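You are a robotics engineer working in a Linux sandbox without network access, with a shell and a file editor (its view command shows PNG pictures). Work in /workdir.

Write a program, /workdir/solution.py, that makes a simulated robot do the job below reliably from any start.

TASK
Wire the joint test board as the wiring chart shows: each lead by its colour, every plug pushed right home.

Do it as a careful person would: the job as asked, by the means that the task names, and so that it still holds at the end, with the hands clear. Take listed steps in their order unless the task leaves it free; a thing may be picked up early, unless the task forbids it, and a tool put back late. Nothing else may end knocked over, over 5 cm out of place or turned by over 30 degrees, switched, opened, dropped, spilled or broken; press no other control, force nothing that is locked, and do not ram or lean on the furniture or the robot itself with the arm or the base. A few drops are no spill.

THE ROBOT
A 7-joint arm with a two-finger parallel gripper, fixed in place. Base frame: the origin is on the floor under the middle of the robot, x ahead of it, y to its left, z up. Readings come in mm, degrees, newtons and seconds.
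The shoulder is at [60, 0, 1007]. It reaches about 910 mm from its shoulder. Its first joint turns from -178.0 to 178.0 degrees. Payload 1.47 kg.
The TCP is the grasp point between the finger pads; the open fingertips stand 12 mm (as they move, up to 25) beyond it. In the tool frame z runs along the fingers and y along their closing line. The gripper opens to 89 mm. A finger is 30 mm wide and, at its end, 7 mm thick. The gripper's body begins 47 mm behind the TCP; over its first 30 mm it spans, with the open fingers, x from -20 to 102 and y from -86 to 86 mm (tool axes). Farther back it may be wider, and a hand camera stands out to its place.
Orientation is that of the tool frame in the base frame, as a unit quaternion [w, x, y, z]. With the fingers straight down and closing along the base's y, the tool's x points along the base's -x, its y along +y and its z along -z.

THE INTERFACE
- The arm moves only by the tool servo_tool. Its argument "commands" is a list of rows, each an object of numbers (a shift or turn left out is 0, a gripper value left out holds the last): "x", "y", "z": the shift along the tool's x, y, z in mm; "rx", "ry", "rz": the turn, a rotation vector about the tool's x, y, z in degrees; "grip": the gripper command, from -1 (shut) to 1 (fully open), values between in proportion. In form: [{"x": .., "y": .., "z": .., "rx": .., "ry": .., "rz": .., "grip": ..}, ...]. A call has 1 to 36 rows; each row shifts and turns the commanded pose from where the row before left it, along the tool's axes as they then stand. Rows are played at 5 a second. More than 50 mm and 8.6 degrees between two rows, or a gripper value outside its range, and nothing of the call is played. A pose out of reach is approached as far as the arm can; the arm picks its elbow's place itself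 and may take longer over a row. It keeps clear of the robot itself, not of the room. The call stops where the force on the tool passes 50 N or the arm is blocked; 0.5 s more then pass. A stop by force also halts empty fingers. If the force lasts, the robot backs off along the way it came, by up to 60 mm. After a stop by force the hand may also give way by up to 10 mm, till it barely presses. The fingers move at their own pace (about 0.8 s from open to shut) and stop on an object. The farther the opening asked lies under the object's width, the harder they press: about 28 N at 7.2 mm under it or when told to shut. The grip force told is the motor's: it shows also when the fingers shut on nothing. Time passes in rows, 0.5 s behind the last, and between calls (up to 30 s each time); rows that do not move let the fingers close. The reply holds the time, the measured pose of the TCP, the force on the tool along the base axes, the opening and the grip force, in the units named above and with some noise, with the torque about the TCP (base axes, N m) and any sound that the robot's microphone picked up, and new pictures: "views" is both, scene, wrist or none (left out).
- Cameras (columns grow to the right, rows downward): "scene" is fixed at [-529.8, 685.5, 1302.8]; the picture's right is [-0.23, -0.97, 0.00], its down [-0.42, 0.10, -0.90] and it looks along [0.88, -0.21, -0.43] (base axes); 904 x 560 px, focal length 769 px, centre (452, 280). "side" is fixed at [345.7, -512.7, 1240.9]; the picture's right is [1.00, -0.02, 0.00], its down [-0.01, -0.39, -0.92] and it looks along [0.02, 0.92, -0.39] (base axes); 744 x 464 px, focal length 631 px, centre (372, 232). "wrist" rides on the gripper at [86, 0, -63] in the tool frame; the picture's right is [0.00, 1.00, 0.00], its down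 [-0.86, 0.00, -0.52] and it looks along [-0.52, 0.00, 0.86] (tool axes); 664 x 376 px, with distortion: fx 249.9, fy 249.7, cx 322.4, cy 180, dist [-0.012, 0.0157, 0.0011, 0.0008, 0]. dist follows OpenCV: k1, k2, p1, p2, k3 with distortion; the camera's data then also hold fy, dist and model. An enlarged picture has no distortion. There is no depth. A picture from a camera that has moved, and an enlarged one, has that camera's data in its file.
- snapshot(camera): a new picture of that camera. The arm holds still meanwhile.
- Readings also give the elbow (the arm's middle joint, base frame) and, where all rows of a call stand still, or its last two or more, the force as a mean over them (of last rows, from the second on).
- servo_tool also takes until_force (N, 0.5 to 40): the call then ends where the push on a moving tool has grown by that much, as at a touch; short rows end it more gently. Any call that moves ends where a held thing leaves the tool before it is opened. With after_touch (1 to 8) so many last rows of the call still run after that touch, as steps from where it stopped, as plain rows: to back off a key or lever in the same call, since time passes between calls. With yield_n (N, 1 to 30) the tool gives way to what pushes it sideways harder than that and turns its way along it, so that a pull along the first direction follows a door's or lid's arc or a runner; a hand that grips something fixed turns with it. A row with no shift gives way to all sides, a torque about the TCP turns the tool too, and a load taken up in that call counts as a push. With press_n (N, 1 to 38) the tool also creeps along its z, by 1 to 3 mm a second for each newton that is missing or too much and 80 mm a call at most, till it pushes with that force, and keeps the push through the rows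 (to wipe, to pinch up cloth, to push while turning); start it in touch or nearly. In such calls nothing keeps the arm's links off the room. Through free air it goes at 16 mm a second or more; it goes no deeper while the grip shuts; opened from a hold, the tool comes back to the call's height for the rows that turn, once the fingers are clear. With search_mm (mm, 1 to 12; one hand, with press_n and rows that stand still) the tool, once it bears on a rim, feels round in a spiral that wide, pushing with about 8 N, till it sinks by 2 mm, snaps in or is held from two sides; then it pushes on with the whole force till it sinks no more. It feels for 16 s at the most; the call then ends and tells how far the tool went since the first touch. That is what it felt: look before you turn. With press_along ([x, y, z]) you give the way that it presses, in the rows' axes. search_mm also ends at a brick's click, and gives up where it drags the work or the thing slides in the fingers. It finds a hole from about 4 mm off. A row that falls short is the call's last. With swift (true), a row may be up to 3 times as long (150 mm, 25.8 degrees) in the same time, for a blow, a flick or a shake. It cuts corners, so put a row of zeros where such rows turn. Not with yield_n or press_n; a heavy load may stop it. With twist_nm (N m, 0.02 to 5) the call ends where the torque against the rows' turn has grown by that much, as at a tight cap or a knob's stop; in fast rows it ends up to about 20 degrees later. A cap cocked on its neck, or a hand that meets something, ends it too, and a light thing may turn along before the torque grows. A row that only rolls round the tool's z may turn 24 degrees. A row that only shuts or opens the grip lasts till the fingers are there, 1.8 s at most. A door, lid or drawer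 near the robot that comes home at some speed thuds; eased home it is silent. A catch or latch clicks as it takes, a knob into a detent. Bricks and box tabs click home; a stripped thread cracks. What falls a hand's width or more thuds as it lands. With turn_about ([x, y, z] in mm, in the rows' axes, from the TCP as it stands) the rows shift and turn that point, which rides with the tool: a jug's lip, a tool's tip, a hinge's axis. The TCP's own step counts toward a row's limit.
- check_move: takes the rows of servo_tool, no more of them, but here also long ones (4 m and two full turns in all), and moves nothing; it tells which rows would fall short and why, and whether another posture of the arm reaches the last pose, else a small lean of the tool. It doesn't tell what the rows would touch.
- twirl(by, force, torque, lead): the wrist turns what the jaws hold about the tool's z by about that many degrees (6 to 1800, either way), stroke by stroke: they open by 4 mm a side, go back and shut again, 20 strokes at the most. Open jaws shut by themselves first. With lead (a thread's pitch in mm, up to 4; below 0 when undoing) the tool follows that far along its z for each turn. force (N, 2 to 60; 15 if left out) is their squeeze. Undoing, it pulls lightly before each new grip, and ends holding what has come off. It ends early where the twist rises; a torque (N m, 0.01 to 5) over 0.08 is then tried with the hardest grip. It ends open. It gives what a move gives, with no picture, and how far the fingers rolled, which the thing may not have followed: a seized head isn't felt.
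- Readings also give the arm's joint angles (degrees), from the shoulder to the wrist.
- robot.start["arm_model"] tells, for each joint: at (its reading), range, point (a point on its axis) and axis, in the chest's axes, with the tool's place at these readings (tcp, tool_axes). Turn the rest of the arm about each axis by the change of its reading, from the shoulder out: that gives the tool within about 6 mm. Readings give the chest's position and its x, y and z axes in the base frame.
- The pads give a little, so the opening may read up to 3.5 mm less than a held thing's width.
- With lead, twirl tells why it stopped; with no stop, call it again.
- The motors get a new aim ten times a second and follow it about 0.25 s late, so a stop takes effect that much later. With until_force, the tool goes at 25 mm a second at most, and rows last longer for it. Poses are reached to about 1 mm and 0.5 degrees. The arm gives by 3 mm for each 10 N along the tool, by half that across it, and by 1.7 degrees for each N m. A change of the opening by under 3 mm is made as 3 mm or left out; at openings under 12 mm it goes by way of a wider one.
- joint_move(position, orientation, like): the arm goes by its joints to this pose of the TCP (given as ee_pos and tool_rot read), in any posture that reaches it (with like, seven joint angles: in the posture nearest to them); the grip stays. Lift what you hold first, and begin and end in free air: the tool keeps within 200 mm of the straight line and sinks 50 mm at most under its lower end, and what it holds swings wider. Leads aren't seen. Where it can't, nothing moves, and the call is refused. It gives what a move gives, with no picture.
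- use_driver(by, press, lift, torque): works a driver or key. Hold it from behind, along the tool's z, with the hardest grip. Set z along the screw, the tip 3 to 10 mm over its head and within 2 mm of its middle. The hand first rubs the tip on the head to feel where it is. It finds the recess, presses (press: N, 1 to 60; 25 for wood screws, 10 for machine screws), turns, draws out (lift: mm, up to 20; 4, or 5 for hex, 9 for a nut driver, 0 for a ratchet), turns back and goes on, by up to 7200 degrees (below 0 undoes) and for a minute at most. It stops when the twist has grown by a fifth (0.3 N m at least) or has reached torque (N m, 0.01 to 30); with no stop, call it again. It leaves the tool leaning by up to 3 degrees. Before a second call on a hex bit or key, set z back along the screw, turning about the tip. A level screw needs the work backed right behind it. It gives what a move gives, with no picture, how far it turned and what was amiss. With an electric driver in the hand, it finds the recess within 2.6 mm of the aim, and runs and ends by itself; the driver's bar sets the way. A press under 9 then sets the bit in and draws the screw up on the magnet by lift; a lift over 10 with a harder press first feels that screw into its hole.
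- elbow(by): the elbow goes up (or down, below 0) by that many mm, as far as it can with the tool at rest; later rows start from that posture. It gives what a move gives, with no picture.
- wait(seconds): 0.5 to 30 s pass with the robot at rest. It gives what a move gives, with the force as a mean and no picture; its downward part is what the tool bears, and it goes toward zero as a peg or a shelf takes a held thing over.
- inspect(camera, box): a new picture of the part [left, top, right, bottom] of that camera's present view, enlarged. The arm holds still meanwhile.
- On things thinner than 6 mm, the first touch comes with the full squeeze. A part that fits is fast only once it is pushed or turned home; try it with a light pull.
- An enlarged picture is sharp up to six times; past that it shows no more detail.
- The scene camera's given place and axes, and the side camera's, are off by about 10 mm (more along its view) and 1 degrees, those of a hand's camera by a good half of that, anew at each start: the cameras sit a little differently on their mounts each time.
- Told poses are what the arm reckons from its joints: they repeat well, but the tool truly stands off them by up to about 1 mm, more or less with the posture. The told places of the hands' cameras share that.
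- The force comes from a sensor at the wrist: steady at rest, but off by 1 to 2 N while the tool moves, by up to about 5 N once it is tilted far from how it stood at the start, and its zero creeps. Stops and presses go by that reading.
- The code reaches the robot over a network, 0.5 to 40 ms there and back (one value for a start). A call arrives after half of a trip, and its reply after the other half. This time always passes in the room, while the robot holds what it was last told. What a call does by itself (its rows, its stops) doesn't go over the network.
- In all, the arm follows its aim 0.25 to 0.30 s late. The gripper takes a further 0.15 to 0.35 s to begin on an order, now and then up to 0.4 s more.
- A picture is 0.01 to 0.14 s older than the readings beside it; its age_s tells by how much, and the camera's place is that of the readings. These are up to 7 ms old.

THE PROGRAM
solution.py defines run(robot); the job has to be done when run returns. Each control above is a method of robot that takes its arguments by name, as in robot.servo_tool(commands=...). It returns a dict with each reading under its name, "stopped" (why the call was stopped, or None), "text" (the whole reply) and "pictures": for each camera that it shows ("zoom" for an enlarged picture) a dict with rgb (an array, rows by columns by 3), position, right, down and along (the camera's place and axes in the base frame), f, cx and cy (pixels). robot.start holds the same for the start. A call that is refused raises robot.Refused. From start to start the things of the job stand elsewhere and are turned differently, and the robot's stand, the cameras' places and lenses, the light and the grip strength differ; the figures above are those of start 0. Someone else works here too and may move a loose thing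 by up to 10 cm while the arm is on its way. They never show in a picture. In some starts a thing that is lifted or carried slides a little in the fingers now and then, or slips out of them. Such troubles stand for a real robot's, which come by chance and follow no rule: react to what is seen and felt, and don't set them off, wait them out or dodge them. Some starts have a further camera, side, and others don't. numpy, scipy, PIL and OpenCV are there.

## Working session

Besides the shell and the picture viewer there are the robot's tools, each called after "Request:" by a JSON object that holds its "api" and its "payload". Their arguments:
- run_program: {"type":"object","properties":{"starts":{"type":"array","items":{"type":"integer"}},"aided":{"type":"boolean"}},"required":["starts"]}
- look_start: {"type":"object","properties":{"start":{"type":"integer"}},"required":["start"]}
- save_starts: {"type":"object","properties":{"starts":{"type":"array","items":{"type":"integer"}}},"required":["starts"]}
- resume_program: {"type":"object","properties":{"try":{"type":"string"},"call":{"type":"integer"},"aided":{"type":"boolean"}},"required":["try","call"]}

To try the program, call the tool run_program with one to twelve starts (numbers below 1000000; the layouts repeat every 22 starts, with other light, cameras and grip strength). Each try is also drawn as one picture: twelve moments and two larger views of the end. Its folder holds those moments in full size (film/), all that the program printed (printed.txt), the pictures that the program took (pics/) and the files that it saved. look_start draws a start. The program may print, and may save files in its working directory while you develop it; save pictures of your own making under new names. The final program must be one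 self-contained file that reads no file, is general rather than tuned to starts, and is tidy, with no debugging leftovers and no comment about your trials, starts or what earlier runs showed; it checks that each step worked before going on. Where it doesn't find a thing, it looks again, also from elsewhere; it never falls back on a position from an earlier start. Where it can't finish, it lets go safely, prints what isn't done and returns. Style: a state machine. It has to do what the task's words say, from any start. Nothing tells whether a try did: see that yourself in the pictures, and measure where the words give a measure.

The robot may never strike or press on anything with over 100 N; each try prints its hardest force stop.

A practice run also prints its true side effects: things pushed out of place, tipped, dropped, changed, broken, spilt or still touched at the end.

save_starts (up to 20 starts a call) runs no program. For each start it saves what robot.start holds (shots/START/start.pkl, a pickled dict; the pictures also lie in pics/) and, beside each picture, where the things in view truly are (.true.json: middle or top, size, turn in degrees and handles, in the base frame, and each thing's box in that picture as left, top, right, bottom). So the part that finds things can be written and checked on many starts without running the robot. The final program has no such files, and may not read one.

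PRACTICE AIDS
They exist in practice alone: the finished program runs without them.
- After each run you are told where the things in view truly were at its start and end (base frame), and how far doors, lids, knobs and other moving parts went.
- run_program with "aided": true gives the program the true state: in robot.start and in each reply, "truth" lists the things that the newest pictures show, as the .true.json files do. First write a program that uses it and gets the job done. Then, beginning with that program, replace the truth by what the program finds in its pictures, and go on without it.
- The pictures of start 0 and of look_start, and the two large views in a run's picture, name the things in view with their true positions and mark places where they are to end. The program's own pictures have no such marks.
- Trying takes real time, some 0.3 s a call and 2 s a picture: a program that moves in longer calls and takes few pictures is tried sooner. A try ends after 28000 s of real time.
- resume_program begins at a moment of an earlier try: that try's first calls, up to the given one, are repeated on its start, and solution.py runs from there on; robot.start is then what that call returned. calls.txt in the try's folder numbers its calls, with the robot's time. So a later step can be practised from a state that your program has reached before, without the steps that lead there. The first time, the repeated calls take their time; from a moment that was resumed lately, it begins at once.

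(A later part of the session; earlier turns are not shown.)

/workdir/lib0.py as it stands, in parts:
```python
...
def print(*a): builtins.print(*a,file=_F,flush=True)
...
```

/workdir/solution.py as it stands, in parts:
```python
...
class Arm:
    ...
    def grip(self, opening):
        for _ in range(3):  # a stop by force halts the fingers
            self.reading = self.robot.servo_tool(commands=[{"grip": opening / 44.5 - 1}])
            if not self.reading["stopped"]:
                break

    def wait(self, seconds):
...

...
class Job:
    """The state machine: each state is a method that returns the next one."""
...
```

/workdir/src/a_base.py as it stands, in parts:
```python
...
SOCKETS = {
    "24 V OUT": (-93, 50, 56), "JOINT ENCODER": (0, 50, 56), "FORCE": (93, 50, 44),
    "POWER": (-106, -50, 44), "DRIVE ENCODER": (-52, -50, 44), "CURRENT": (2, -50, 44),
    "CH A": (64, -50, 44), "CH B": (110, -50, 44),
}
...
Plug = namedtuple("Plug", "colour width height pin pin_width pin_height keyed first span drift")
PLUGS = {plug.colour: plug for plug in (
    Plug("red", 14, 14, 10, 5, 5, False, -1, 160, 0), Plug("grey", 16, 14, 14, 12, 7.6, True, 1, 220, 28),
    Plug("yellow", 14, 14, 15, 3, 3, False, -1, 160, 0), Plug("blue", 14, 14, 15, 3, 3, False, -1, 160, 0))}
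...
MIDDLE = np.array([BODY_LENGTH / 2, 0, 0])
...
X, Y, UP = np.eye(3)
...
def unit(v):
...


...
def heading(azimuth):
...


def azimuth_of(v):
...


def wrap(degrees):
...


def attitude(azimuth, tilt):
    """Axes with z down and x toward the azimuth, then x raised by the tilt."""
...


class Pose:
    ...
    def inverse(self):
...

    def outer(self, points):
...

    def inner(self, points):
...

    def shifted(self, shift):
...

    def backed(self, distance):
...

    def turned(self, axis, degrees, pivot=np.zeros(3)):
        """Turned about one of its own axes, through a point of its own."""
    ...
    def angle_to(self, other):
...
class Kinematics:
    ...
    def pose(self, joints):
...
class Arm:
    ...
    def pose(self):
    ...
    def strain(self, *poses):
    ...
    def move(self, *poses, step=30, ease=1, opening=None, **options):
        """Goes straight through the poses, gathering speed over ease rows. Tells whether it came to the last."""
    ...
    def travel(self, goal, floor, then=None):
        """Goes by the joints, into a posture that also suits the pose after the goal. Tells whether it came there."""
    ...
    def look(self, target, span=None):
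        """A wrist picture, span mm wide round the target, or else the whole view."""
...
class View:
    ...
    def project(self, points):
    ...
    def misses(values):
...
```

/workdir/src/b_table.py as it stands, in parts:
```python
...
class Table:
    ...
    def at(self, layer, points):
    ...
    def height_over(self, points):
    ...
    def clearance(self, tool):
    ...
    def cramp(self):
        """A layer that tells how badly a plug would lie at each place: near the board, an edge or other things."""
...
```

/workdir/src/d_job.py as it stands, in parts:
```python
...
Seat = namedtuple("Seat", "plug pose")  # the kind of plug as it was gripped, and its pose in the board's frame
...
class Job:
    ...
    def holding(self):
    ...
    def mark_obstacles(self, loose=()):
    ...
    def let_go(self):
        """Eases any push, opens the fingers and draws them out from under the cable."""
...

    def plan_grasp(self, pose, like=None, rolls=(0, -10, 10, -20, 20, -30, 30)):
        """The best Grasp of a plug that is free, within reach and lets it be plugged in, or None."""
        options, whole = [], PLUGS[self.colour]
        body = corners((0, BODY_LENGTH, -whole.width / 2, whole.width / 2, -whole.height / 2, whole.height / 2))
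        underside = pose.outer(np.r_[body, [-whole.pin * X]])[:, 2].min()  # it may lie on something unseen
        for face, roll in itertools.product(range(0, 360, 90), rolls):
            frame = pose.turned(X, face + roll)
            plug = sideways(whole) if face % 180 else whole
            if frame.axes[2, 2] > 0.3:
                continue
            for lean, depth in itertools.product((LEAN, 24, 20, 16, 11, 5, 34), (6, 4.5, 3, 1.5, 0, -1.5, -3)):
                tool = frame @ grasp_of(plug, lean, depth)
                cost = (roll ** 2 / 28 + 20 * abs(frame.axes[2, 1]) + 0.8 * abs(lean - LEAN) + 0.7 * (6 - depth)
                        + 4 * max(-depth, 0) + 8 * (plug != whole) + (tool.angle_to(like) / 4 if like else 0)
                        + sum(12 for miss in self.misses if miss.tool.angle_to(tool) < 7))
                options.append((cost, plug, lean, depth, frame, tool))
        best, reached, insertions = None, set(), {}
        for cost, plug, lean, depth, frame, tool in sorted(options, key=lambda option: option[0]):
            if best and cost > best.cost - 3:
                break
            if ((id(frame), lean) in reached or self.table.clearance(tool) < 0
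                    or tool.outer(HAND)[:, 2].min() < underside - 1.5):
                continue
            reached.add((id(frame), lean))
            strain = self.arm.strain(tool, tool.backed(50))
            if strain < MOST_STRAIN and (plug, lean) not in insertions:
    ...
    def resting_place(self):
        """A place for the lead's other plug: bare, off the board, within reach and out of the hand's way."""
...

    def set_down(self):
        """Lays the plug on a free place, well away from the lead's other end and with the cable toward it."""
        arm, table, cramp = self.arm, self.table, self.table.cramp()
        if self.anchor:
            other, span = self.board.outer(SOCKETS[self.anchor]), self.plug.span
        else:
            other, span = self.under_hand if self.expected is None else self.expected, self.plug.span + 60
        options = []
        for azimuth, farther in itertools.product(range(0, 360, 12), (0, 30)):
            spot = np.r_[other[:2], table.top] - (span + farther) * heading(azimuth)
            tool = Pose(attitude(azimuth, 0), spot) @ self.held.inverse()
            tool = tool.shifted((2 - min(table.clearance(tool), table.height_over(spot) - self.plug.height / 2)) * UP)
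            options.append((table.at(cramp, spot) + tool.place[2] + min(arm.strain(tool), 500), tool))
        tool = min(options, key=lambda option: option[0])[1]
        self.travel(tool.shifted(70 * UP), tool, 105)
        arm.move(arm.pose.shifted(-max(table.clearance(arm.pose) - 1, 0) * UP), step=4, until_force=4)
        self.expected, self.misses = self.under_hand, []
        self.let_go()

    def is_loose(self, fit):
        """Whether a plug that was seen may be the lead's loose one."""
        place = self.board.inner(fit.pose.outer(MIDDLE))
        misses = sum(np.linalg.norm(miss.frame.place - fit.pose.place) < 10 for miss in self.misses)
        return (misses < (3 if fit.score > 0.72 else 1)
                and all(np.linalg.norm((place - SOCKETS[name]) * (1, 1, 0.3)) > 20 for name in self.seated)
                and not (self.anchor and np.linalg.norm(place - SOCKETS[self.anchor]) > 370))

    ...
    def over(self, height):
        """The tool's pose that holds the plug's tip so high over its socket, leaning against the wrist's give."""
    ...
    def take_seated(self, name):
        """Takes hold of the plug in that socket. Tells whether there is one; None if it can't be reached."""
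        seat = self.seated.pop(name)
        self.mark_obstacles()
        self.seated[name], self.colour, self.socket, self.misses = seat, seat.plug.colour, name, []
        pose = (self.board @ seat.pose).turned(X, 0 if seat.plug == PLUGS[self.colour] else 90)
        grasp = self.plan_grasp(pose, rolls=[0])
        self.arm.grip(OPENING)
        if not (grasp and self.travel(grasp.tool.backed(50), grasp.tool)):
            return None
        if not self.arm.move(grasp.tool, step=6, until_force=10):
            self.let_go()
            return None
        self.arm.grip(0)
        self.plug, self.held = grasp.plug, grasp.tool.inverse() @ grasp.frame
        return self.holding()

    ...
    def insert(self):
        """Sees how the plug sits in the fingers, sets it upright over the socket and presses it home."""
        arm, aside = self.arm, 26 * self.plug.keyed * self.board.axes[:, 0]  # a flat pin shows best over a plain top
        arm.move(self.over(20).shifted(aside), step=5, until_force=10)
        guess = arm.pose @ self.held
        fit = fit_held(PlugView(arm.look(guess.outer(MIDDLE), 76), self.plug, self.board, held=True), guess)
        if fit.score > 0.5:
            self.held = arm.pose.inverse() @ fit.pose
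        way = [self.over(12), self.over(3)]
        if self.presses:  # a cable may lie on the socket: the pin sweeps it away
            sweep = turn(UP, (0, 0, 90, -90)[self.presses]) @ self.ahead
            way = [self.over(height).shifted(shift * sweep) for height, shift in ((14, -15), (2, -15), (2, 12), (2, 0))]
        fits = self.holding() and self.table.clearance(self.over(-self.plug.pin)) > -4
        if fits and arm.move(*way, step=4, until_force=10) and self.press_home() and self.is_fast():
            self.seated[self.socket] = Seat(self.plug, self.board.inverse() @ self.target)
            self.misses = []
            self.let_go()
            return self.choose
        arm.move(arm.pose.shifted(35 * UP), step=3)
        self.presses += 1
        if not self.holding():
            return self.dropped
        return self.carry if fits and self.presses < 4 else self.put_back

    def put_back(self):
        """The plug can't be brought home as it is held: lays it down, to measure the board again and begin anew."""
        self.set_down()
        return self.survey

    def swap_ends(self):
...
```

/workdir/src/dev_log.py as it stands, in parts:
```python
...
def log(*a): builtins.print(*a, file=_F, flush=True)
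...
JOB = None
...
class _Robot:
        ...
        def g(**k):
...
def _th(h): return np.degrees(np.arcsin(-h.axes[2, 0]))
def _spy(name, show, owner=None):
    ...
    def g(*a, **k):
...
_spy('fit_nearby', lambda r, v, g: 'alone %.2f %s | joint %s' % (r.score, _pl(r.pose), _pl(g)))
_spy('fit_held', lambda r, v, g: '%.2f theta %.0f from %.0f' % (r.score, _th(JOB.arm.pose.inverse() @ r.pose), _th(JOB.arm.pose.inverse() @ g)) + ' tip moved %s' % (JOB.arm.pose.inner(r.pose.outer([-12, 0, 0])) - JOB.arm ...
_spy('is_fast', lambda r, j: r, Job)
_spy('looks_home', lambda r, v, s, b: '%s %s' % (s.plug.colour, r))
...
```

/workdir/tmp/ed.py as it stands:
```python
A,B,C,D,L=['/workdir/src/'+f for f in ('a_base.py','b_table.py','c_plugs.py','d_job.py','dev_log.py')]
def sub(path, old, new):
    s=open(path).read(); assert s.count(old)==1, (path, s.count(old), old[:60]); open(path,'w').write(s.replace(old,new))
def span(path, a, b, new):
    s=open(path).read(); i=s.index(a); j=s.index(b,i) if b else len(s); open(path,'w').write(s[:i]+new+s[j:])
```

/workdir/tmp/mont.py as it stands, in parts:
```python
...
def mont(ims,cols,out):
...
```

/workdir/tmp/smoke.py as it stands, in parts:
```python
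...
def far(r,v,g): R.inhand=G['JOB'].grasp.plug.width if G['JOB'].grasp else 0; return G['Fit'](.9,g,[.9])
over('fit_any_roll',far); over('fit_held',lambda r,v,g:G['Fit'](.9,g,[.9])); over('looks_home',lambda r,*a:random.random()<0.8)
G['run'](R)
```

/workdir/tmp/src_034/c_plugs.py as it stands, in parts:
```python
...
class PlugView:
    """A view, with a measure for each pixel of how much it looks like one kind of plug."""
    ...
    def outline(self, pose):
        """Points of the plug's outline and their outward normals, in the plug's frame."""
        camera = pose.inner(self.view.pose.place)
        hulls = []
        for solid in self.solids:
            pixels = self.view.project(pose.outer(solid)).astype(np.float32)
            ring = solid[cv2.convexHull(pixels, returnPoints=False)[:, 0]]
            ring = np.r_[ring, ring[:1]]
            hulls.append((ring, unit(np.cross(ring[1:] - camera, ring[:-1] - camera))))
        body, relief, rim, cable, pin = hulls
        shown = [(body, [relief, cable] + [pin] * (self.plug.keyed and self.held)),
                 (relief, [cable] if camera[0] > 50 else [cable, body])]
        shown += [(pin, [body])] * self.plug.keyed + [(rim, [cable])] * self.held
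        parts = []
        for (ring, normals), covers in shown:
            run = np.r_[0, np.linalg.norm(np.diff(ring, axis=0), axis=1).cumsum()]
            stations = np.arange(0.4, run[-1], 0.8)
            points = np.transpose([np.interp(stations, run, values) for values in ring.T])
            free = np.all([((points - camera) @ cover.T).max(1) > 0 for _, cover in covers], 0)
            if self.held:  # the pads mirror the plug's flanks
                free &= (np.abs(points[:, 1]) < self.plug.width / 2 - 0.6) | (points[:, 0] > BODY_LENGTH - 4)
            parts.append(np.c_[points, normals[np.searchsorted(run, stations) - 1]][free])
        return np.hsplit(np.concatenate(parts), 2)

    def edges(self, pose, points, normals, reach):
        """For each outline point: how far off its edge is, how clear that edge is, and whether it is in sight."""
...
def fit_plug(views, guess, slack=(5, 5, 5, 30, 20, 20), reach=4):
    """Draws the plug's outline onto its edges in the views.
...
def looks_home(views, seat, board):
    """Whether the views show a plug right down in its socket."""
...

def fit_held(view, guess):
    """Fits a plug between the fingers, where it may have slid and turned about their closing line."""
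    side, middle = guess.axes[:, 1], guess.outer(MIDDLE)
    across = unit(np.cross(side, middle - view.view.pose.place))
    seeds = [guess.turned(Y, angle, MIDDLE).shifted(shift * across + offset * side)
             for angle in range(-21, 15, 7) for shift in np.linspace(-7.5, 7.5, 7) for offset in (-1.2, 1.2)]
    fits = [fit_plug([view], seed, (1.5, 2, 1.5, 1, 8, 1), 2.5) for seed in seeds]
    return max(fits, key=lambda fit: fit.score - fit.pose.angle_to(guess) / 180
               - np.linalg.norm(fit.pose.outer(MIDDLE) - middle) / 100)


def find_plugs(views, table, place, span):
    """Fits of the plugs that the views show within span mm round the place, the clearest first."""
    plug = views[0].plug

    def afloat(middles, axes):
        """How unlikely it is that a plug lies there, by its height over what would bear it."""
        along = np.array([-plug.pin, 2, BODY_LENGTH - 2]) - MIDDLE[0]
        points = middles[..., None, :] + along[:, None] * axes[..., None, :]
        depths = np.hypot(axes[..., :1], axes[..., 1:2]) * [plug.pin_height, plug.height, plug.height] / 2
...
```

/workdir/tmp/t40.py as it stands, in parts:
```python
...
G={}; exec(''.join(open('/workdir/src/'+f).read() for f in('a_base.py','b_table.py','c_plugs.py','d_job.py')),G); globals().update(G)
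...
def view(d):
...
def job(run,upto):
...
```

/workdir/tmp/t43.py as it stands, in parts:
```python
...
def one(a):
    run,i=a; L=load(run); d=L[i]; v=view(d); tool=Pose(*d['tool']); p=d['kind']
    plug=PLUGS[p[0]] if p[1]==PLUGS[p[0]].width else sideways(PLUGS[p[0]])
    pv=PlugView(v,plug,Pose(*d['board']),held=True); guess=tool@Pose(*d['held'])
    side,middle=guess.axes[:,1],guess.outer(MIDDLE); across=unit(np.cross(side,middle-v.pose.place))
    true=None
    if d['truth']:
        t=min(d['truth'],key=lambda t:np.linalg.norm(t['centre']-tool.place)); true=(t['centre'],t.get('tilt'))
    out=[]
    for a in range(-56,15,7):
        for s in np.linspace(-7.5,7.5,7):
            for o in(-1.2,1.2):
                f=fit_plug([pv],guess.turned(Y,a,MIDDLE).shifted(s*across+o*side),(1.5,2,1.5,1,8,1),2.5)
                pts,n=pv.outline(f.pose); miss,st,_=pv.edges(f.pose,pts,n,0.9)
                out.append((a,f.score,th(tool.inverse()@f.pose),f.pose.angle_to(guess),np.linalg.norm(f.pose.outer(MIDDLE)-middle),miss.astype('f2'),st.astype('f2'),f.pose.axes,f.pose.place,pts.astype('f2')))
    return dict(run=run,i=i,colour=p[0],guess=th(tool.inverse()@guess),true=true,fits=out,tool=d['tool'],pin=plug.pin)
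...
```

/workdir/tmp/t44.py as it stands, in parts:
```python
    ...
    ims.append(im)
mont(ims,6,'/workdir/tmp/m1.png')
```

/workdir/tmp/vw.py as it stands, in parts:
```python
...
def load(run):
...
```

```bash
cd /workdir/tmp && python3 - <<'E'
from ed import *
span(D,'''    def set_down(self):''','''    def is_loose(self, fit):''','''    def parking(self):
        """The tool's pose that lays the plug on a free place, off the other leads and with its cable drawn out."""
        table, options = self.table, []
        costs = table.cramp() + 60 * table.mat
        if self.anchor:
            other, span = self.board.outer(SOCKETS[self.anchor]), self.plug.span
        else:
            other, span = self.under_hand if self.expected is None else self.expected, self.plug.span + 40
        for azimuth, farther in itertools.product(range(0, 360, 12), (0, 30)):
            spot = np.r_[other[:2], table.top] - (span + farther) * heading(azimuth)
            tool = Pose(attitude(azimuth, 0), spot) @ self.held.inverse()
            lift = 2 - min(table.clearance(tool), table.height_over(spot) - self.plug.height / 2)
            tool = tool.shifted(lift * UP)
            options.append((table.at(costs, spot) + lift + min(self.arm.strain(tool), 1000), tool))
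        return min(options, key=lambda option: option[0])[1]

    def set_down(self):
        arm, tool = self.arm, self.parking()
        self.travel(tool.shifted(70 * UP), tool, 105)
        arm.move(arm.pose.shifted(-max(self.table.clearance(arm.pose) - 1, 0) * UP), step=4, until_force=4)
        self.expected = self.under_hand
        self.let_go()

''')
sub(D,'''        self.set_down()
        return self.survey''','''        self.set_down()
        self.misses.append(self.grasp)
        return self.survey''')
E
cat > t45.py <<'E'
from t40 import *
for run in sys.argv[1:]:
  out=[]
  for col,sock in (('red','POWER'),('red','24 V OUT'),('grey','JOINT ENCODER'),('grey','DRIVE ENCODER'),('yellow','CH A'),('yellow','CURRENT'),('blue','CH B'),('blue','FORCE')):
    j,d=job(run,lambda d:d['state']=='carry' and d['socket']==sock); j.plug=PLUGS[col]; j.held=Pose(*d['held'])
    j.expected=None if j.anchor else j.resting_place()
    t=j.parking(); p=t@j.held
    out.append('%s %s az%.0f s%.0f'%(col[0],j.board.inner(p.place).round(),wrap(azimuth_of(p.axes[:,0])-j.table.yaw),j.arm.strain(t)))
  print(run[-8:],' | '.join(out))
E
timeout 500 python3 t45.py 034_start110 034_start126 034_start102 034_start70; ls held.pkl
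```

```text
start110 r [-193.  -51.   19.] az-29 s3 | r [-288.    5.   16.] az-17 s1 | g [495. -23.   9.] az-173 s0 | g [  51. -164.   22.] az103 s0 | y [  78. -187.    9.] az43 s0 | y [ 145. -222.   23.] az115 s0 | b [  73. -170.    9.] az31 s0 | b [272.  49.   9.] az-149 s2
start126 r [-206.  -68.    9.] az-26 s2 | r [-296.  -43.   15.] az-2 s0 | g [467. -34.  10.] az178 s0 | g [ 117. -171.   21.] az118 s0 | y [  58. -162.    9.] az34 s0 | y [ 116. -233.   15.] az106 s0 | b [  79. -179.    9.] az34 s0 | b [267.  56.  11.] az-146 s2
start102 r [206. -89.   9.] az-161 s0 | r [-295.  -72.   15.] az7 s0 | g [ -34. -144.   12.] az31 s0 | g [210. -15.  21.] az163 s0 | y [303. 134.   9.] az-113 s2 | y [ 204. -128.    9.] az151 s0 | b [  98. -152.    9.] az31 s0 | b [220. 105.  18.] az-125 s0
_start70 r [223. -52.   9.] az-154 s0 | r [-277. -133.   15.] az26 s0 | g [478.  28.   9.] az-178 s0 | g [-118. -171.    9.] az62 s0 | y [418.  -2.   9.] az-166 s0 | y [254. -44.  24.] az-178 s0 | b [450.  37.   9.] az-154 s0 | b [300. -44.   9.] az-178 s0ls: cannot access 'held.pkl': No such file or directory
```

```bash
cd /workdir/tmp && python3 - <<'E'
from ed import *
span(D,'''    def parking(self):''','''    def set_down(self):''','''    def parking(self):
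        """The tool's pose that lays the plug on a free place, off the other leads and with its cable drawn out."""
        table, options = self.table, []
        costs = table.cramp() + 0.4 * table.mat * np.linalg.norm(table.cells, axis=2)
        other = self.under_hand if self.expected is None else self.expected
        if self.anchor:
            other = self.board.outer(SOCKETS[self.anchor])
        for azimuth, farther in itertools.product(range(0, 360, 12), (-40, 0, 40)):
            spot = np.r_[other[:2], table.top] - (self.plug.span + farther) * heading(azimuth)
            tool = Pose(attitude(azimuth, 0), spot) @ self.held.inverse()
            lift = 2 - min(table.clearance(tool), table.height_over(spot) - self.plug.height / 2)
            tool = tool.shifted(lift * UP)
            options.append((table.at(costs, spot) + lift - farther / 8 + min(self.arm.strain(tool), 1000), tool))
        return min(options, key=lambda option: option[0])[1]

''')
E
timeout 570 python3 t45.py 034_start110 034_start126 034_start102 034_start70 034_start100; ls held.pkl
```

```text
start110 r [ 124. -196.    9.] az163 s0 | r [-298.    7.   14.] az-17 s1 | g [465. -27.   9.] az-173 s0 | g [ 111. -185.   22.] az115 s0 | y [  78. -187.    9.] az43 s0 | y [ 149. -231.   22.] az115 s0 | b [468. -25.   9.] az-173 s0 | b [281.  54.   9.] az-149 s2
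start126 r [ 118. -198.    9.] az166 s0 | r [-300.   -2.   15.] az-14 s0 | g [467. -34.  10.] az178 s0 | g [  72. -200.   21.] az106 s0 | y [  58. -162.    9.] az34 s0 | y [ 158. -227.   22.] az118 s0 | b [470. -57.   9.] az178 s0 | b [295.  25.  10.] az-158 s0
start102 r [206. -89.   9.] az-161 s0 | r [-295. -114.   15.] az19 s0 | g [ 411. -167.   17.] az139 s0 | g [ 195. -121.   21.] az139 s0 | y [303. 134.   9.] az-113 s2 | y [211.  86.  12.] az-137 s0 | b [  98. -152.    9.] az31 s0 | b [ 285. -148.   18.] az151 s0
_start70 r [196. -65.  13.] az-154 s0 | r [-286. -137.   14.] az26 s0 | g [478.  28.   9.] az-178 s0 | g [241. -48.   9.] az158 s0 | y [418.  -2.   9.] az-166 s0 | y [264. -43.  24.] az-178 s0 | b [450.  37.   9.] az-154 s0 | b [310. -43.   9.] az-178 s0
start100 r [-187. -238.    9.] az20 s9 | r [-180. -236.   15.] az68 s0 | g [475.  56.  17.] az-172 s0 | g [230. -71.  15.] az152 s0 | y [  55. -156.    9.] az32 s2 | y [ -79. -189.   21.] az44 s0 | b [458.  19.   9.] az-160 s2 | b [308. -22.  23.] az-172 s0ls: cannot access 'held.pkl': No such file or directory
```

```bash
cd /workdir/tmp && python3 - <<'E'
from ed import *
sub(D,"table.cramp() + 0.4 * table.mat * np.linalg.norm(table.cells, axis=2)","table.cramp() + 40 * table.mat + 0.2 * np.linalg.norm(table.cells, axis=2)")
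E
timeout 570 python3 t45.py 034_start110 034_start126 034_start102 034_start70 034_start100; ls held.pkl
```

```text
start110 r [ 129. -171.    9.] az175 s0 | r [  46. -180.   23.] az139 s0 | g [ -38. -146.   17.] az19 s0 | g [  51. -164.   22.] az103 s0 | y [  53. -154.   13.] az31 s0 | y [210.  87.  23.] az-137 s3 | b [  99. -154.   16.] az31 s0 | b [256.  87.   9.] az-137 s3
start126 r [ 119. -148.    9.] az-170 s0 | r [  52. -173.   24.] az142 s0 | g [  -9. -171.   18.] az34 s0 | g [  15. -169.   21.] az94 s0 | y [  58. -162.    9.] az34 s0 | y [203.  94.  23.] az-134 s2 | b [ 104. -162.   16.] az34 s0 | b [249.  94.  10.] az-134 s2
start102 r [206. -89.   9.] az-161 s0 | r [  69. -148.   23.] az151 s0 | g [  54. -145.   14.] az43 s0 | g [  92. -150.   21.] az115 s0 | y [  52. -152.   11.] az31 s0 | y [201.  32.   9.] az-149 s0 | b [  98. -152.    9.] az31 s0 | b [225. 113.  19.] az-125 s0
_start70 r [196. -65.  13.] az-154 s0 | r [-235. -203.   15.] az50 s0 | g [  13. -140.   31.] az38 s0 | g [ -61. -161.    9.] az74 s0 | y [183.  63.  16.] az-70 s6 | y [ -94. -173.   24.] az38 s0 | b [185.  86.  15.] az-58 s8 | b [310. -43.   9.] az-178 s0
start100 r [-191. -114.   13.] az-16 s4 | r [  71. -143.   23.] az152 s0 | g [  31. -162.   18.] az44 s0 | g [   8. -170.   15.] az92 s0 | y [  55. -156.    9.] az32 s2 | y [-105. -156.   21.] az32 s1 | b [199.  94.  16.] az-64 s6 | b [ -33. -189.   23.] az44 s0ls: cannot access 'held.pkl': No such file or directory
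```

```bash
cd /workdir/tmp && python3 - <<'E'
from ed import *
sub(D,'''    def plan_grasp(self, pose, like=None, rolls=(0, -10, 10, -20, 20, -30, 30)):
        """The best Grasp of a plug that is free, within reach and lets it be plugged in, or None."""
        options, whole = [], PLUGS[self.colour]
''','''    def plan_grasp(self, pose, like=None, loose=True):
        """The best Grasp of a plug that is free, within reach and lets it be plugged in, or None.

        A loose plug may be taken askew or off centre: the closing fingers set it straight.
        """
        options, whole = [], PLUGS[self.colour]
        rolls, offsets = ((0, -10, 10, -20, 20, -30, 30), (0, -5, 5)) if loose else ([0], [0])
''')
sub(D,'''                options.append((cost, plug, lean, depth, frame, tool))
''','''                options += [(cost + 2 * abs(offset), plug, lean, frame, tool.shifted(offset * tool.axes[:, 1]))
                            for offset in offsets]
''')
sub(D,"for cost, plug, lean, depth, frame, tool in sorted","for cost, plug, lean, frame, tool in sorted")
sub(D,"self.plan_grasp(pose, rolls=[0])","self.plan_grasp(pose, loose=False)")
E
cat > t46.py <<'E'
from t40 import *
import time
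run='034_start91'; L=load(run)
for a,b in ((24,25),(48,49),(59,60),(67,68),(80,81),(91,92),(102,103)):
    j,d=job(run,lambda d:d['n']==b); plug=PLUGS[d['colour']]
    vs=[PlugView(view(L[i]),plug,j.board) for i in (a,b)]
    fits=[f for f in find_plugs(vs,j.table,d['target'],d['span']) if j.is_loose(f)]
    for f in fits:
        j.mark_obstacles([o.pose for o in fits if o is not f and o.score>.7]); t=time.time(); g=j.plan_grasp(f.pose)
        print(a,'%.2f'%f.score,j.board.inner(f.pose.outer(MIDDLE)),g and ('cost %.0f'%g.cost,g.tool.inner(g.frame.place),j.board.inner(g.tool.backed(240).place)),'%.1fs'%(time.time()-t))
E
timeout 570 python3 t46.py; ls held.pkl
```

```text
24 0.91 [215. 179.   9.] ('cost 6', array([-14.,   0.,  33.]), array([148., 131., 263.])) 0.2s
48 0.80 [151.  34.  18.] None 0.7s
59 0.80 [152.  35.  18.] ('cost 54', array([-10.,   0.,  38.]), array([ 258., -129.,  205.])) 0.4s
67 0.81 [149.  33.  20.] ('cost 38', array([-14.,  -5.,  33.]), array([ 291., -134.,  173.])) 0.2s
80 0.76 [152.  70.  17.] ('cost 43', array([-13.,  -5.,  35.]), array([307., -72., 184.])) 0.3s
91 0.78 [150.  35.  19.] ('cost 53', array([-13.,  -5.,  35.]), array([ 299., -111.,  187.])) 0.5s
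102 0.97 [382. -53.  17.] None 0.7s
102 0.91 [361. -56.  17.] None 0.6sls: cannot access 'held.pkl': No such file or directory
```

```bash
cd /workdir/tmp; for i in $(seq 56); do [ -f held.pkl ] && break; sleep 10; done; ls -la held.pkl
```

```text
-rw-r--r-- 1 agent agent 22229056 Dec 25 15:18 held.pkl
```

```bash
cd /workdir/tmp; cat > t47.py <<'E'
import pickle,numpy as np
R=pickle.load(open('held.pkl','rb'))
ramp=lambda v,a,b:np.clip((v-a)/(b-a),0,1)
def truth(r):
    if not r['true'] or r['true'][1] is None: return None
    return r['true']
def theta_true(r):
    # tool tilt and plug tilt: plug near upright
    c,t=r['true']; return c,t
def pick(r,score,amin=-21,ang=180,dist=100):
    F=[f for f in r['fits'] if f[0]>=amin]
    S=[score(f)-f[3]/ang-f[4]/dist for f in F]; i=int(np.argmax(S)); f=F[i]
    rival=max([s for s,g in zip(S,F) if abs(g[2]-f[2])>6],default=-1)
    return f,S[i]-rival
def old(f):
    return (ramp(f[6].astype(float),.05,.45)*ramp(np.abs(f[5].astype(float)),.7,.2)).mean()
def mk(lo,hi,base=None):
    def s(f):
        m=ramp(f[6].astype(float),lo,hi)*ramp(np.abs(f[5].astype(float)),.7,.2)
        return m.mean() if base is None else (m-base).sum()/100
    return s
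if __name__=='__main__':
  for r in R:
    if r['colour']!='grey': continue
    line='%s %3d g%3.0f '%(r['run'][:3]+r['run'][9:],r['i'],r['guess']); ths=[]
    for sc,a in ((old,-21),(old,-56),(mk(.2,.5),-56),(mk(.25,.6),-56),(mk(.2,.5,.3),-56),(mk(.05,.45,.5),-56)):
        f,m=pick(r,sc,a); line+='| %3.0f %.2f m%.2f '%(f[2],sc(f),m); ths.append(f[2])
    if r['true']:
        c=np.array(r['true'][0]); e=f[8]+f[7][:,0]*11-c
        tilt=np.degrees(np.arccos(f[7][2,0]))
        line+=' true tilt %s fit %.0f'%(r['true'][1],tilt)
    if np.ptp(ths)>3 or r['true'] and abs(tilt-r['true'][1])>3: print(line)
  print(sum(r['colour']=='grey' for r in R), [len(r['fits'][0][5]) for r in R[:8]])
E
python3 t47.py
```

```text
02042  51 g 34 |  27 0.80 m0.05 |  27 0.80 m0.05 |  27 0.71 m0.01 |  43 0.61 m0.02 |  43 0.52 m0.01 |  27 0.39 m0.07  true tilt 9 fit 9
02269  19 g 28 |  34 0.79 m0.01 |  34 0.79 m0.01 |  34 0.74 m0.00 |  27 0.63 m0.06 |  27 0.59 m0.06 |  27 0.36 m0.02  true tilt 2 fit 2
02269  21 g 33 |  34 0.91 m0.13 |  34 0.91 m0.13 |  34 0.83 m0.09 |  34 0.64 m0.03 |  35 0.71 m0.11 |  35 0.55 m0.16  true tilt 5 fit 0
03491  27 g 28 |  34 0.76 m0.04 |  34 0.76 m0.04 |  18 0.69 m0.02 |  18 0.62 m0.03 |  18 0.55 m0.05 |  34 0.35 m0.03 
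150 [119, 120, 152, 152, 118, 99, 118, 115]
```

```bash
cd /workdir/tmp; cat > t48.py <<'E'
from t40 import *
from t47 import R,pick,old,mk
from mont import mont
ims=[]
for run,i,ths in (('020_start42',51,(27,43)),('022_start69',19,(34,27)),('034_start91',27,(34,18)),('034_start91',29,(36,0)),('034_start91',31,(35,-10))):
    r=[r for r in R if r['run']==run and r['i']==i][0]; d=load(run)[i]; v=view(d)
    raw=np.clip(v.rgb*1.7,0,255).astype(np.uint8)[...,::-1]
    ims.append(raw[:,200:470].copy())
    for t in ths:
        F=[f for f in r['fits'] if abs(f[2]-t)<5]; f=max(F,key=old); im=raw.copy(); P=Pose(f[7],f[8])
        for q,m,s in zip(v.project(P.outer(f[9].astype(float))),f[5],f[6]):
            g=float(ramp(s,.05,.45)*ramp(abs(m),.7,.2)); cv2.circle(im,tuple(int(x) for x in q),1,(0,int(255*g),int(255-255*g)),-1)
        im=im[:,200:470].copy(); cv2.putText(im,'%s %d th%.0f %.2f'%(run[-2:],i,f[2],old(f)),(3,14),0,.5,(0,255,255),1); ims.append(im)
mont(ims,6,'/workdir/tmp/m1.png')
E
python3 t48.py; cat mont.py
```

```text
import sys,cv2,numpy as np
def mont(ims,cols,out):
    h=max(i.shape[0] for i in ims); w=max(i.shape[1] for i in ims)
    rows=(len(ims)+cols-1)//cols
    M=np.zeros((rows*h,cols*w,3),np.uint8)
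    for k,i in enumerate(ims):
        M[(k//cols)*h:(k//cols)*h+i.shape[0],(k%cols)*w:(k%cols)*w+i.shape[1]]=i
    cv2.imwrite(out,M)
if __name__=='__main__':
    out=sys.argv[1]; cols=int(sys.argv[2]); sc=float(sys.argv[3])
    ims=[]
    for f in sys.argv[4:]:
        i=cv2.imread(f); i=cv2.resize(i,None,fx=sc,fy=sc,interpolation=cv2.INTER_AREA if sc<1 else cv2.INTER_CUBIC)
        cv2.putText(i,f[-32:],(3,12),0,0.45,(0,255,255),1); ims.append(i)
    mont(ims,cols,out)
```

View /workdir/tmp/m1.png

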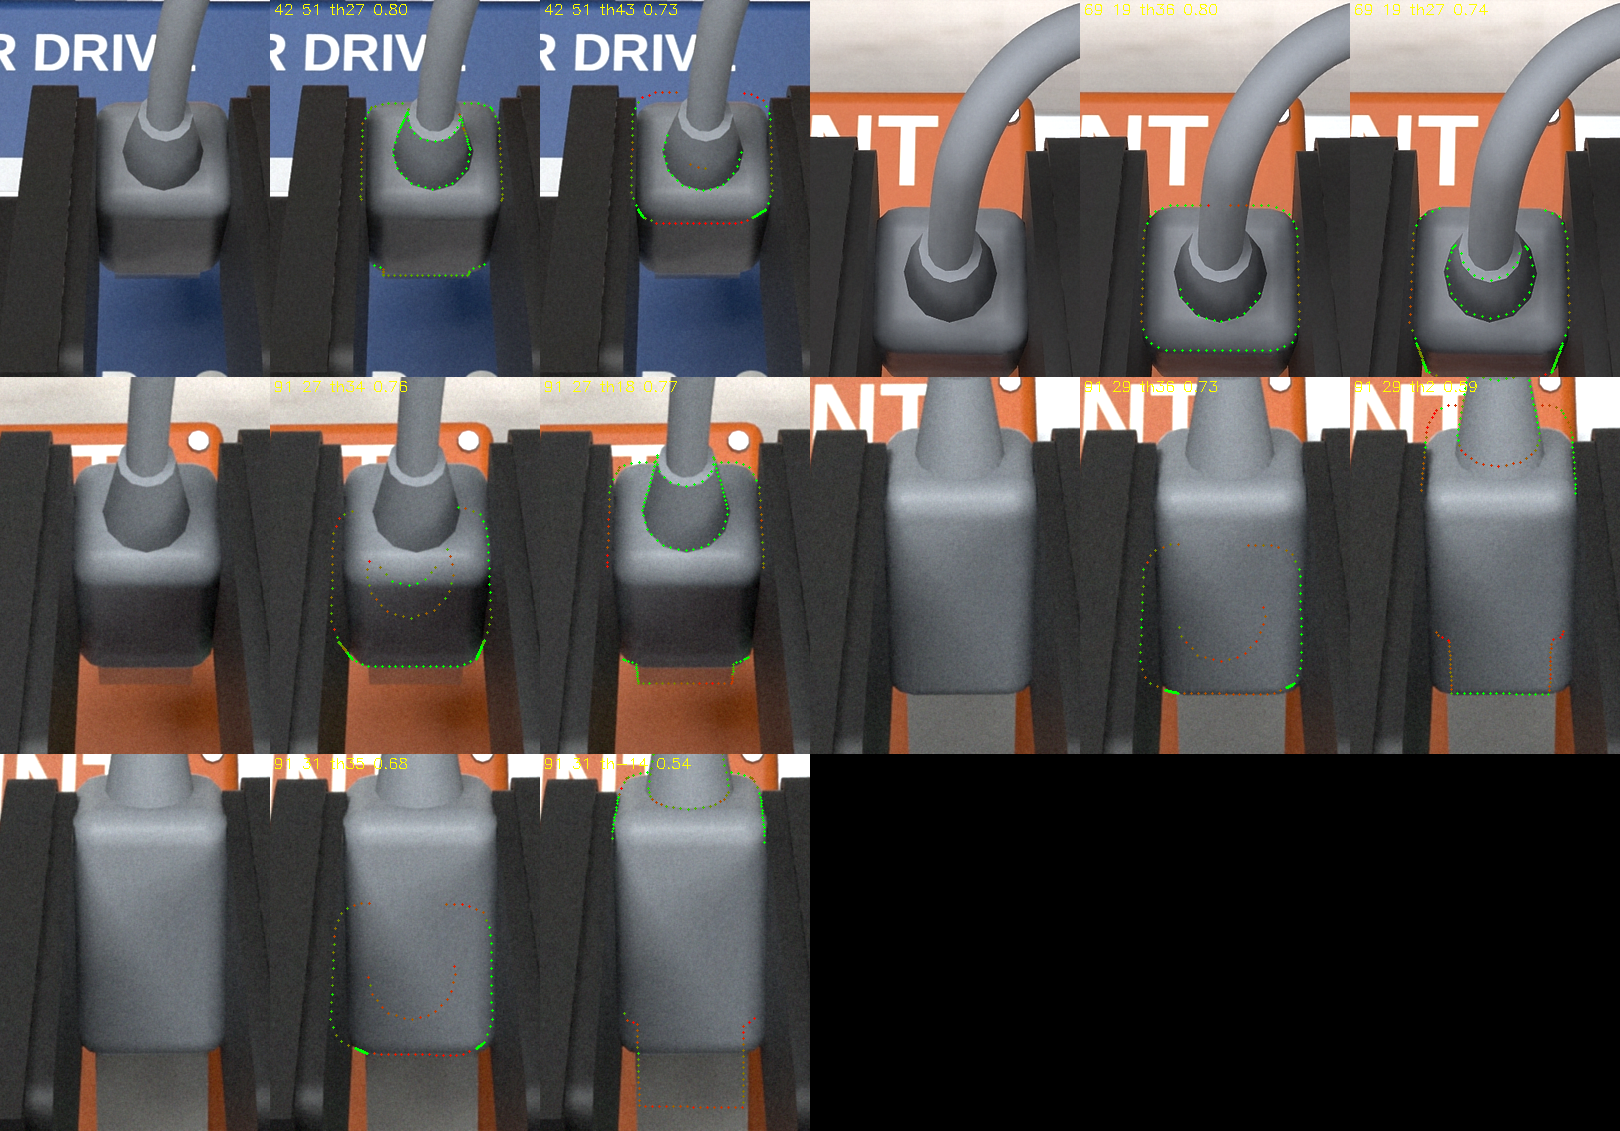

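```bash
cd /workdir/tmp; python3 - <<'E'
from ed import *
sub(C,'''            run = np.r_[0, np.linalg.norm(np.diff(ring, axis=0), axis=1).cumsum()]
''','''            run = np.r_[0, np.linalg.norm(np.cross(np.diff(ring, axis=0), unit(ring[1:] - camera)), axis=1).cumsum()]
''')
sub(C,'''"""Points of the plug's outline and their outward normals, in the plug's frame."""''','''"""Points of the plug's outline, evenly spaced as they show, and their outward normals, in the plug's frame."""''')
s=open('t43.py').read().replace("range(-56,15,7)","range(-28,15,7)").replace("held.pkl","held2.pkl"); open('t43b.py','w').write(s)
E
(OMP_NUM_THREADS=1 OPENBLAS_NUM_THREADS=1 nohup python3 t43b.py > t43.out 2>&1 &); for i in $(seq 57); do [ -f held2.pkl ] && break; sleep 10; done; ls -la held2.pkl
```

```text
-rw-r--r-- 1 agent agent 34287103 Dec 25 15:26 held2.pkl
```

```bash
cd /workdir/tmp; cat > t49.py <<'E'
import pickle,numpy as np
from t47 import R as R0,pick,old,mk
R=pickle.load(open('held2.pkl','rb'))
if __name__=='__main__':
  E={}
  for r0,r in zip(R0,R):
    f0,m0=pick(r0,old); line='%s %s %3d g%3.0f | was %3.0f %.2f m%.2f '%(r['colour'][:3],r['run'][:3]+r['run'][9:],r['i'],r['guess'],f0[2],old(f0),m0); ths=[f0[2]]; ms=[]
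    for k,sc in enumerate((old,mk(.15,.5),mk(.2,.5,.3),mk(.05,.45,.45))):
        f,m=pick(r,sc,-28); line+='| %3.0f %.2f m%.2f '%(f[2],sc(f),m); ths.append(f[2]); ms.append(m)
        E.setdefault((r['colour'],'margin',k),[]).append(m); E.setdefault((r['colour'],'score',k),[]).append(sc(f))
        if r['true'] and k==0:
            tilt=np.degrees(np.arccos(f[7][2,0])); t0=np.degrees(np.arccos(f0[7][2,0]))
            E.setdefault((r['colour'],'err',0),[]).append(abs(tilt-r['true'][1])); E.setdefault((r['colour'],'err_old',0),[]).append(abs(t0-r['true'][1]))
            tt=' true tilt %s fit %.0f'%(r['true'][1],tilt)
    if np.ptp(ths)>3 or ms[0]<.04: print(line+(tt if r['true'] else ''))
  for k,v in sorted(E.items()): print(k,len(v),np.percentile(v,[0,5,50,95,100]).round(2))
E
python3 t49.py
```

```text
blu 02156  61 g 28 | was  32 0.75 m0.05 |  42 0.78 m0.00 |  42 0.74 m0.01 |  31 0.30 m0.05 |  31 0.23 m0.05  true tilt 2 fit 12
gre 02269  19 g 28 | was  34 0.79 m0.01 |  36 0.81 m0.07 |  36 0.75 m0.04 |  28 0.33 m0.04 |  36 0.29 m0.01  true tilt 2 fit 6
gre 03491  27 g 28 | was  34 0.76 m0.04 |  29 0.71 m0.04 |  21 0.68 m0.00 |  21 0.38 m0.07 |  18 0.31 m0.00 
gre 03491  29 g 37 | was  36 0.73 m0.09 |  43 0.66 m0.08 |  37 0.52 m0.13 |  37 0.14 m0.10 |  43 0.17 m0.06 
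gre 03491  31 g 36 | was  35 0.68 m0.09 |  43 0.60 m0.03 |  37 0.42 m0.11 |  37 0.06 m0.10 |  43 0.12 m0.03 
('blue', 'err', 0) 49 [0.01 0.07 0.51 1.43 9.55]
('blue', 'err_old', 0) 49 [0.03 0.09 0.48 0.93 1.64]
('blue', 'margin', 0) 49 [0.   0.09 0.18 0.24 0.29]
('blue', 'margin', 1) 49 [0.01 0.1  0.22 0.27 0.31]
('blue', 'margin', 2) 49 [0.05 0.14 0.22 0.27 0.3 ]
('blue', 'margin', 3) 49 [0.05 0.11 0.18 0.24 0.28]
('blue', 'score', 0) 49 [0.78 0.89 0.98 0.99 1.  ]
('blue', 'score', 1) 49 [0.74 0.88 0.97 0.99 1.  ]
('blue', 'score', 2) 49 [0.3  0.53 0.6  0.65 0.66]
('blue', 'score', 3) 49 [0.23 0.4  0.47 0.51 0.52]
('grey', 'err', 0) 94 [0.01 0.03 0.33 1.06 4.73]
('grey', 'err_old', 0) 94 [0.   0.05 0.33 1.08 4.2 ]
('grey', 'margin', 0) 150 [0.03 0.09 0.18 0.26 0.3 ]
('grey', 'margin', 1) 150 [0.   0.13 0.2  0.3  0.32]
('grey', 'margin', 2) 150 [0.03 0.13 0.24 0.32 0.38]
('grey', 'margin', 3) 150 [0.   0.11 0.19 0.28 0.34]
('grey', 'score', 0) 150 [0.6  0.77 0.85 0.92 0.94]
('grey', 'score', 1) 150 [0.42 0.72 0.82 0.9  0.92]
('grey', 'score', 2) 150 [0.06 0.39 0.5  0.58 0.62]
('grey', 'score', 3) 150 [0.12 0.31 0.39 0.45 0.5 ]
('red', 'err', 0) 36 [0.   0.02 0.23 0.76 0.86]
('red', 'err_old', 0) 36 [0.01 0.03 0.3  0.8  1.17]
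('red', 'margin', 0) 36 [0.06 0.12 0.16 0.22 0.23]
('red', 'margin', 1) 36 [0.08 0.15 0.2  0.25 0.27]
('red', 'margin', 2) 36 [0.14 0.15 0.2  0.26 0.27]
('red', 'margin', 3) 36 [0.1  0.12 0.17 0.21 0.22]
('red', 'score', 0) 36 [0.91 0.93 0.98 1.   1.  ]
('red', 'score', 1) 36 [0.91 0.93 0.98 0.99 1.  ]
('red', 'score', 2) 36 [0.52 0.54 0.6  0.64 0.66]
('red', 'score', 3) 36 [0.41 0.42 0.47 0.51 0.52]
('yellow', 'err', 0) 37 [0.   0.04 0.41 1.02 1.27]
('yellow', 'err_old', 0) 37 [0.01 0.02 0.35 1.06 1.15]
('yellow', 'margin', 0) 37 [0.09 0.11 0.17 0.21 0.23]
('yellow', 'margin', 1) 37 [0.1  0.13 0.2  0.24 0.27]
('yellow', 'margin', 2) 37 [0.08 0.17 0.21 0.25 0.29]
('yellow', 'margin', 3) 37 [0.06 0.13 0.17 0.21 0.22]
('yellow', 'score', 0) 37 [0.93 0.93 0.99 1.   1.  ]
('yellow', 'score', 1) 37 [0.92 0.92 0.98 0.99 1.  ]
('yellow', 'score', 2) 37 [0.51 0.54 0.6  0.65 0.66]
('yellow', 'score', 3) 37 [0.4  0.42 0.47 0.51 0.51]
```

```bash
cd /workdir/tmp; python3 - <<'E'
from ed import *
span(C,'''def fit_held(view, guess):''','''def find_plugs(''','''def fit_held(view, guess):
    """The pose of a plug between the fingers, where it may have slid and turned about their closing line, or None."""
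    def support(pose):
        """How much more of the outline meets a clear edge than would by chance."""
        miss, strength, _ = view.edges(pose, *view.outline(pose), 0.9)
        return np.sum(ramp(strength, 0.2, 0.5) * ramp(np.abs(miss), 0.7, 0.2) - 0.3)

    side, middle = guess.axes[:, 1], guess.outer(MIDDLE)
    across = unit(np.cross(side, middle - view.view.pose.place))
    seeds = [guess.turned(Y, angle, MIDDLE).shifted(shift * across + offset * side)
             for angle in range(-28, 15, 7) for shift in np.linspace(-7.5, 7.5, 7) for offset in (-1.2, 1.2)]
    best = max((fit_plug([view], seed, (1.5, 2, 1.5, 1, 8, 1), 2.5).pose for seed in seeds),
               key=lambda pose: support(pose) - pose.angle_to(guess) / 2 - np.linalg.norm(pose.outer(MIDDLE) - middle))
    return best if support(best) > 22 else None


''')
sub(D,'''        fit = fit_held(PlugView(arm.look(guess.outer(MIDDLE), 76), self.plug, self.board, held=True), guess)
        if fit.score > 0.5:
            self.held = arm.pose.inverse() @ fit.pose
''','''        seen = fit_held(PlugView(arm.look(guess.outer(MIDDLE), 76), self.plug, self.board, held=True), guess)
        if seen:
            self.held = arm.pose.inverse() @ seen
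''')
sub(D,'''        fits = self.holding() and self.table.clearance(self.over(-self.plug.pin)) > -4
''','''        fits = (seen or not self.presses) and self.holding() and self.table.clearance(self.over(-self.plug.pin)) > -4
''')
span(L,"_spy('fit_held'","_spy('is_fast'","""_spy('fit_held', lambda r, v, g: 'UNSEEN' if r is None else '%.2f theta %.0f from %.0f' % (fit_plug([v], r, (.1,) * 6, .9).score, _th(JOB.arm.pose.inverse() @ r), _th(JOB.arm.pose.inverse() @ g)) + ' tip moved %s' % (JOB.arm.pose.inner(r.outer([-12, 0, 0])) - JOB.arm.pose.inner(g.outer([-12, 0, 0]))))
""")
s=open('smoke.py').read().replace("over('fit_held',lambda r,v,g:G['Fit'](.9,g,[.9]))","over('fit_held',lambda r,v,g:g if random.random()<0.8 else None)"); open('smoke.py','w').write(s)
E
cat > t50.py <<'E'
from t40 import *
from multiprocessing import Pool
cv2.setNumThreads(1)
G0={}; exec(''.join(open('/workdir/tmp/src_034/'+f).read() for f in('a_base.py','b_table.py','c_plugs.py','d_job.py')),G0)
new=PlugView.outline; oldf=G0['PlugView'].outline
def one(run):
    L=load(run); out=[]; F=[d['n'] for d in L if d['state']=='find']; j,_=job(run,lambda d:False)
    for a,b in list(zip(F[::2],F[1::2]))[:9]:
        d=L[b]; plug=PLUGS[d['colour']]; vs=[PlugView(view(L[i]),plug,j.board) for i in (a,b)]; res=[]
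        for o in (oldf,new):
            PlugView.outline=o; res.append([(f.score,j.board.inner(f.pose.outer(MIDDLE)),f.pose) for f in find_plugs(vs,j.table,d['target'],d['span'])])
        out.append((run,a,d['colour'],[[(s,p,P.axes) for s,p,P in r] for r in res]))
    C=[d for d in L if d['state']=='check' and d['span']==480][:2]; home=[]
    for k,(p,q) in (C[0]['seated'].items() if C else ()):
        r=[]
        for o in (oldf,new):
            PlugView.outline=o; r.append(looks_home([view(d) for d in C],Seat(Plug(*p),Pose(*q)),j.board))
        home.append((run,k,r))
    return out,home
if __name__=='__main__':
    with Pool(2) as P: R=P.map(one,[os.path.basename(r) for r in sorted(glob.glob('/workdir/runs/034*'))],1)
    pickle.dump(R,open('f50.pkl','wb'))
    D={}
    for out,home in R:
        for run,a,c,(o,n) in out:
            for s,p,ax in o:
                m=[x for x in n if np.linalg.norm(x[1]-p)<8]
                if m: D.setdefault(c,[]).append((m[0][0]-s,np.linalg.norm(m[0][1]-p),np.degrees(np.arccos(min(ax[:,0]@m[0][2][:,0],1)))))
                else: print('lost',run,a,c,'%.2f'%s,p)
            for s,p,ax in n:
                if not [x for x in o if np.linalg.norm(x[1]-p)<8]: print('new',run,a,c,'%.2f'%s,p)
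        for h in home:
            if not all(h[2]): print(h)
    np.set_printoptions(precision=2)
    for c,v in D.items(): print(c,len(v),np.percentile(v,[0,50,100],axis=0).T.tolist().__repr__()[:0],np.percentile(v,[0,50,100],axis=0).T.ravel())
E
OMP_NUM_THREADS=1 OPENBLAS_NUM_THREADS=1 timeout 570 python3 t50.py
```

```text
lost 034_start100 12 red 0.56 [-112.  -44.   52.]
lost 034_start110 36 yellow 0.89 [ 64. -50.  58.]
new 034_start70 36 yellow 0.65 [ 59. -51.  53.]
lost 034_start73 36 yellow 0.93 [ 64. -50.  58.]
new 034_start73 48 blue 0.67 [101. -51.  49.]
new 034_start76 36 yellow 0.59 [ 68. -50.  57.]
red 36  [-0.    0.01  0.01  0.04  0.12  0.44  0.03  0.21  1.4 ]
grey 44  [-0.04  0.01  0.03  0.03  0.3   2.66  0.05  0.41  9.23]
yellow 35  [-0.03  0.01  0.1   0.02  0.18  2.79  0.04  0.25 12.37]
blue 36  [-0.01  0.01  0.01  0.02  0.15  0.8   0.03  0.39  5.29]
```

```bash
cd /workdir; cat > src/dev_fault.py <<'E'


# ---- DEV fault injection: scenario by layout, from /workdir/tmp/fault.json
import json
_run0 = run
def run(robot):
    global LIMIT
    LIMIT = 2600
    d = [np.linalg.norm(np.subtract(pickle.load(open('/workdir/shots/%d/start.pkl' % i, 'rb'))['joint angles'], robot.start['joint angles'])) + np.linalg.norm(np.subtract(pickle.load(open('/workdir/shots/%d/start.pkl' % i, 'rb'))['ee_pos'], robot.start['ee_pos'])) for i in range(22)]
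    S = json.load(open('/workdir/tmp/fault.json')).get(str(int(np.argmin(d))), '').split(); done = set()
    log('FAULTS', int(np.argmin(d)), round(min(d), 1), S)
    for c in PLUGS:
        if 'wrong:' + c in S: PLUGS[c] = PLUGS[c]._replace(first=-PLUGS[c].first)
    def due(kind, j):
        key = '%s:%s%d' % (kind, j.colour, 2 if j.anchor else 1)
        if key in S and key not in done: done.add(key); log('   FAULT', key); return True
    ins, lay, car = Job.insert, Job.lay_tail, Job.carry
    def insert(j):
        if due('back', j): return j.put_back
        if due('drop', j): j.arm.grip(24); j.arm.wait(1); j.arm.grip(0)
        return ins(j)
    mv = Arm.move
    def move(a, *p, **k):
        r = mv(a, *p, **k)
        if JOB.state_name == 'lay_tail' and (k.get('step') == 5 and due('lift', JOB) or k.get('ease') == 12 and due('high', JOB)): a.grip(24); a.wait(1); a.grip(0)
        if JOB.state_name == 'carry' and k.get('step') == 10 and due('lift', JOB): a.grip(24); a.wait(1); a.grip(0)
        return r
    Job.insert, Arm.move = insert, move
    _run0(robot)
E
cat > tmp/fault.json <<'E'
{"3": "wrong:grey", "5": "back:red1 back:grey1 back:yellow1 back:blue1", "2": "back:red2 back:grey2 back:yellow2 back:blue2",
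 "7": "lift:red1 high:grey1 lift:yellow2 drop:blue1", "9": "drop:red2 drop:grey1 high:yellow1 drop:blue2", "14": "wrong:grey wrong:yellow back:blue1"}
E
./mk.sh dev_log.py; cd tmp; for s in 1 2 3; do SEED=$s N=$s timeout 280 python3 smoke.py 2>&1 | tail -2 | cut -c1-600 & done; wait; cd ..; ./mk.sh dev_log.py dev_fault.py; python3 -c "import ast;ast.parse(open('solution.py').read())"
```

```text
t 597.3999999999944 survey:None@27 dropped:blue@394 dropped:blue@513
t 594.0999999999949 survey:None@27 dropped:grey@173 pick:yellow@314
t 659.100000000004 survey:None@27 put_back:grey@299 survey:grey@316 dropped:blue@506
```

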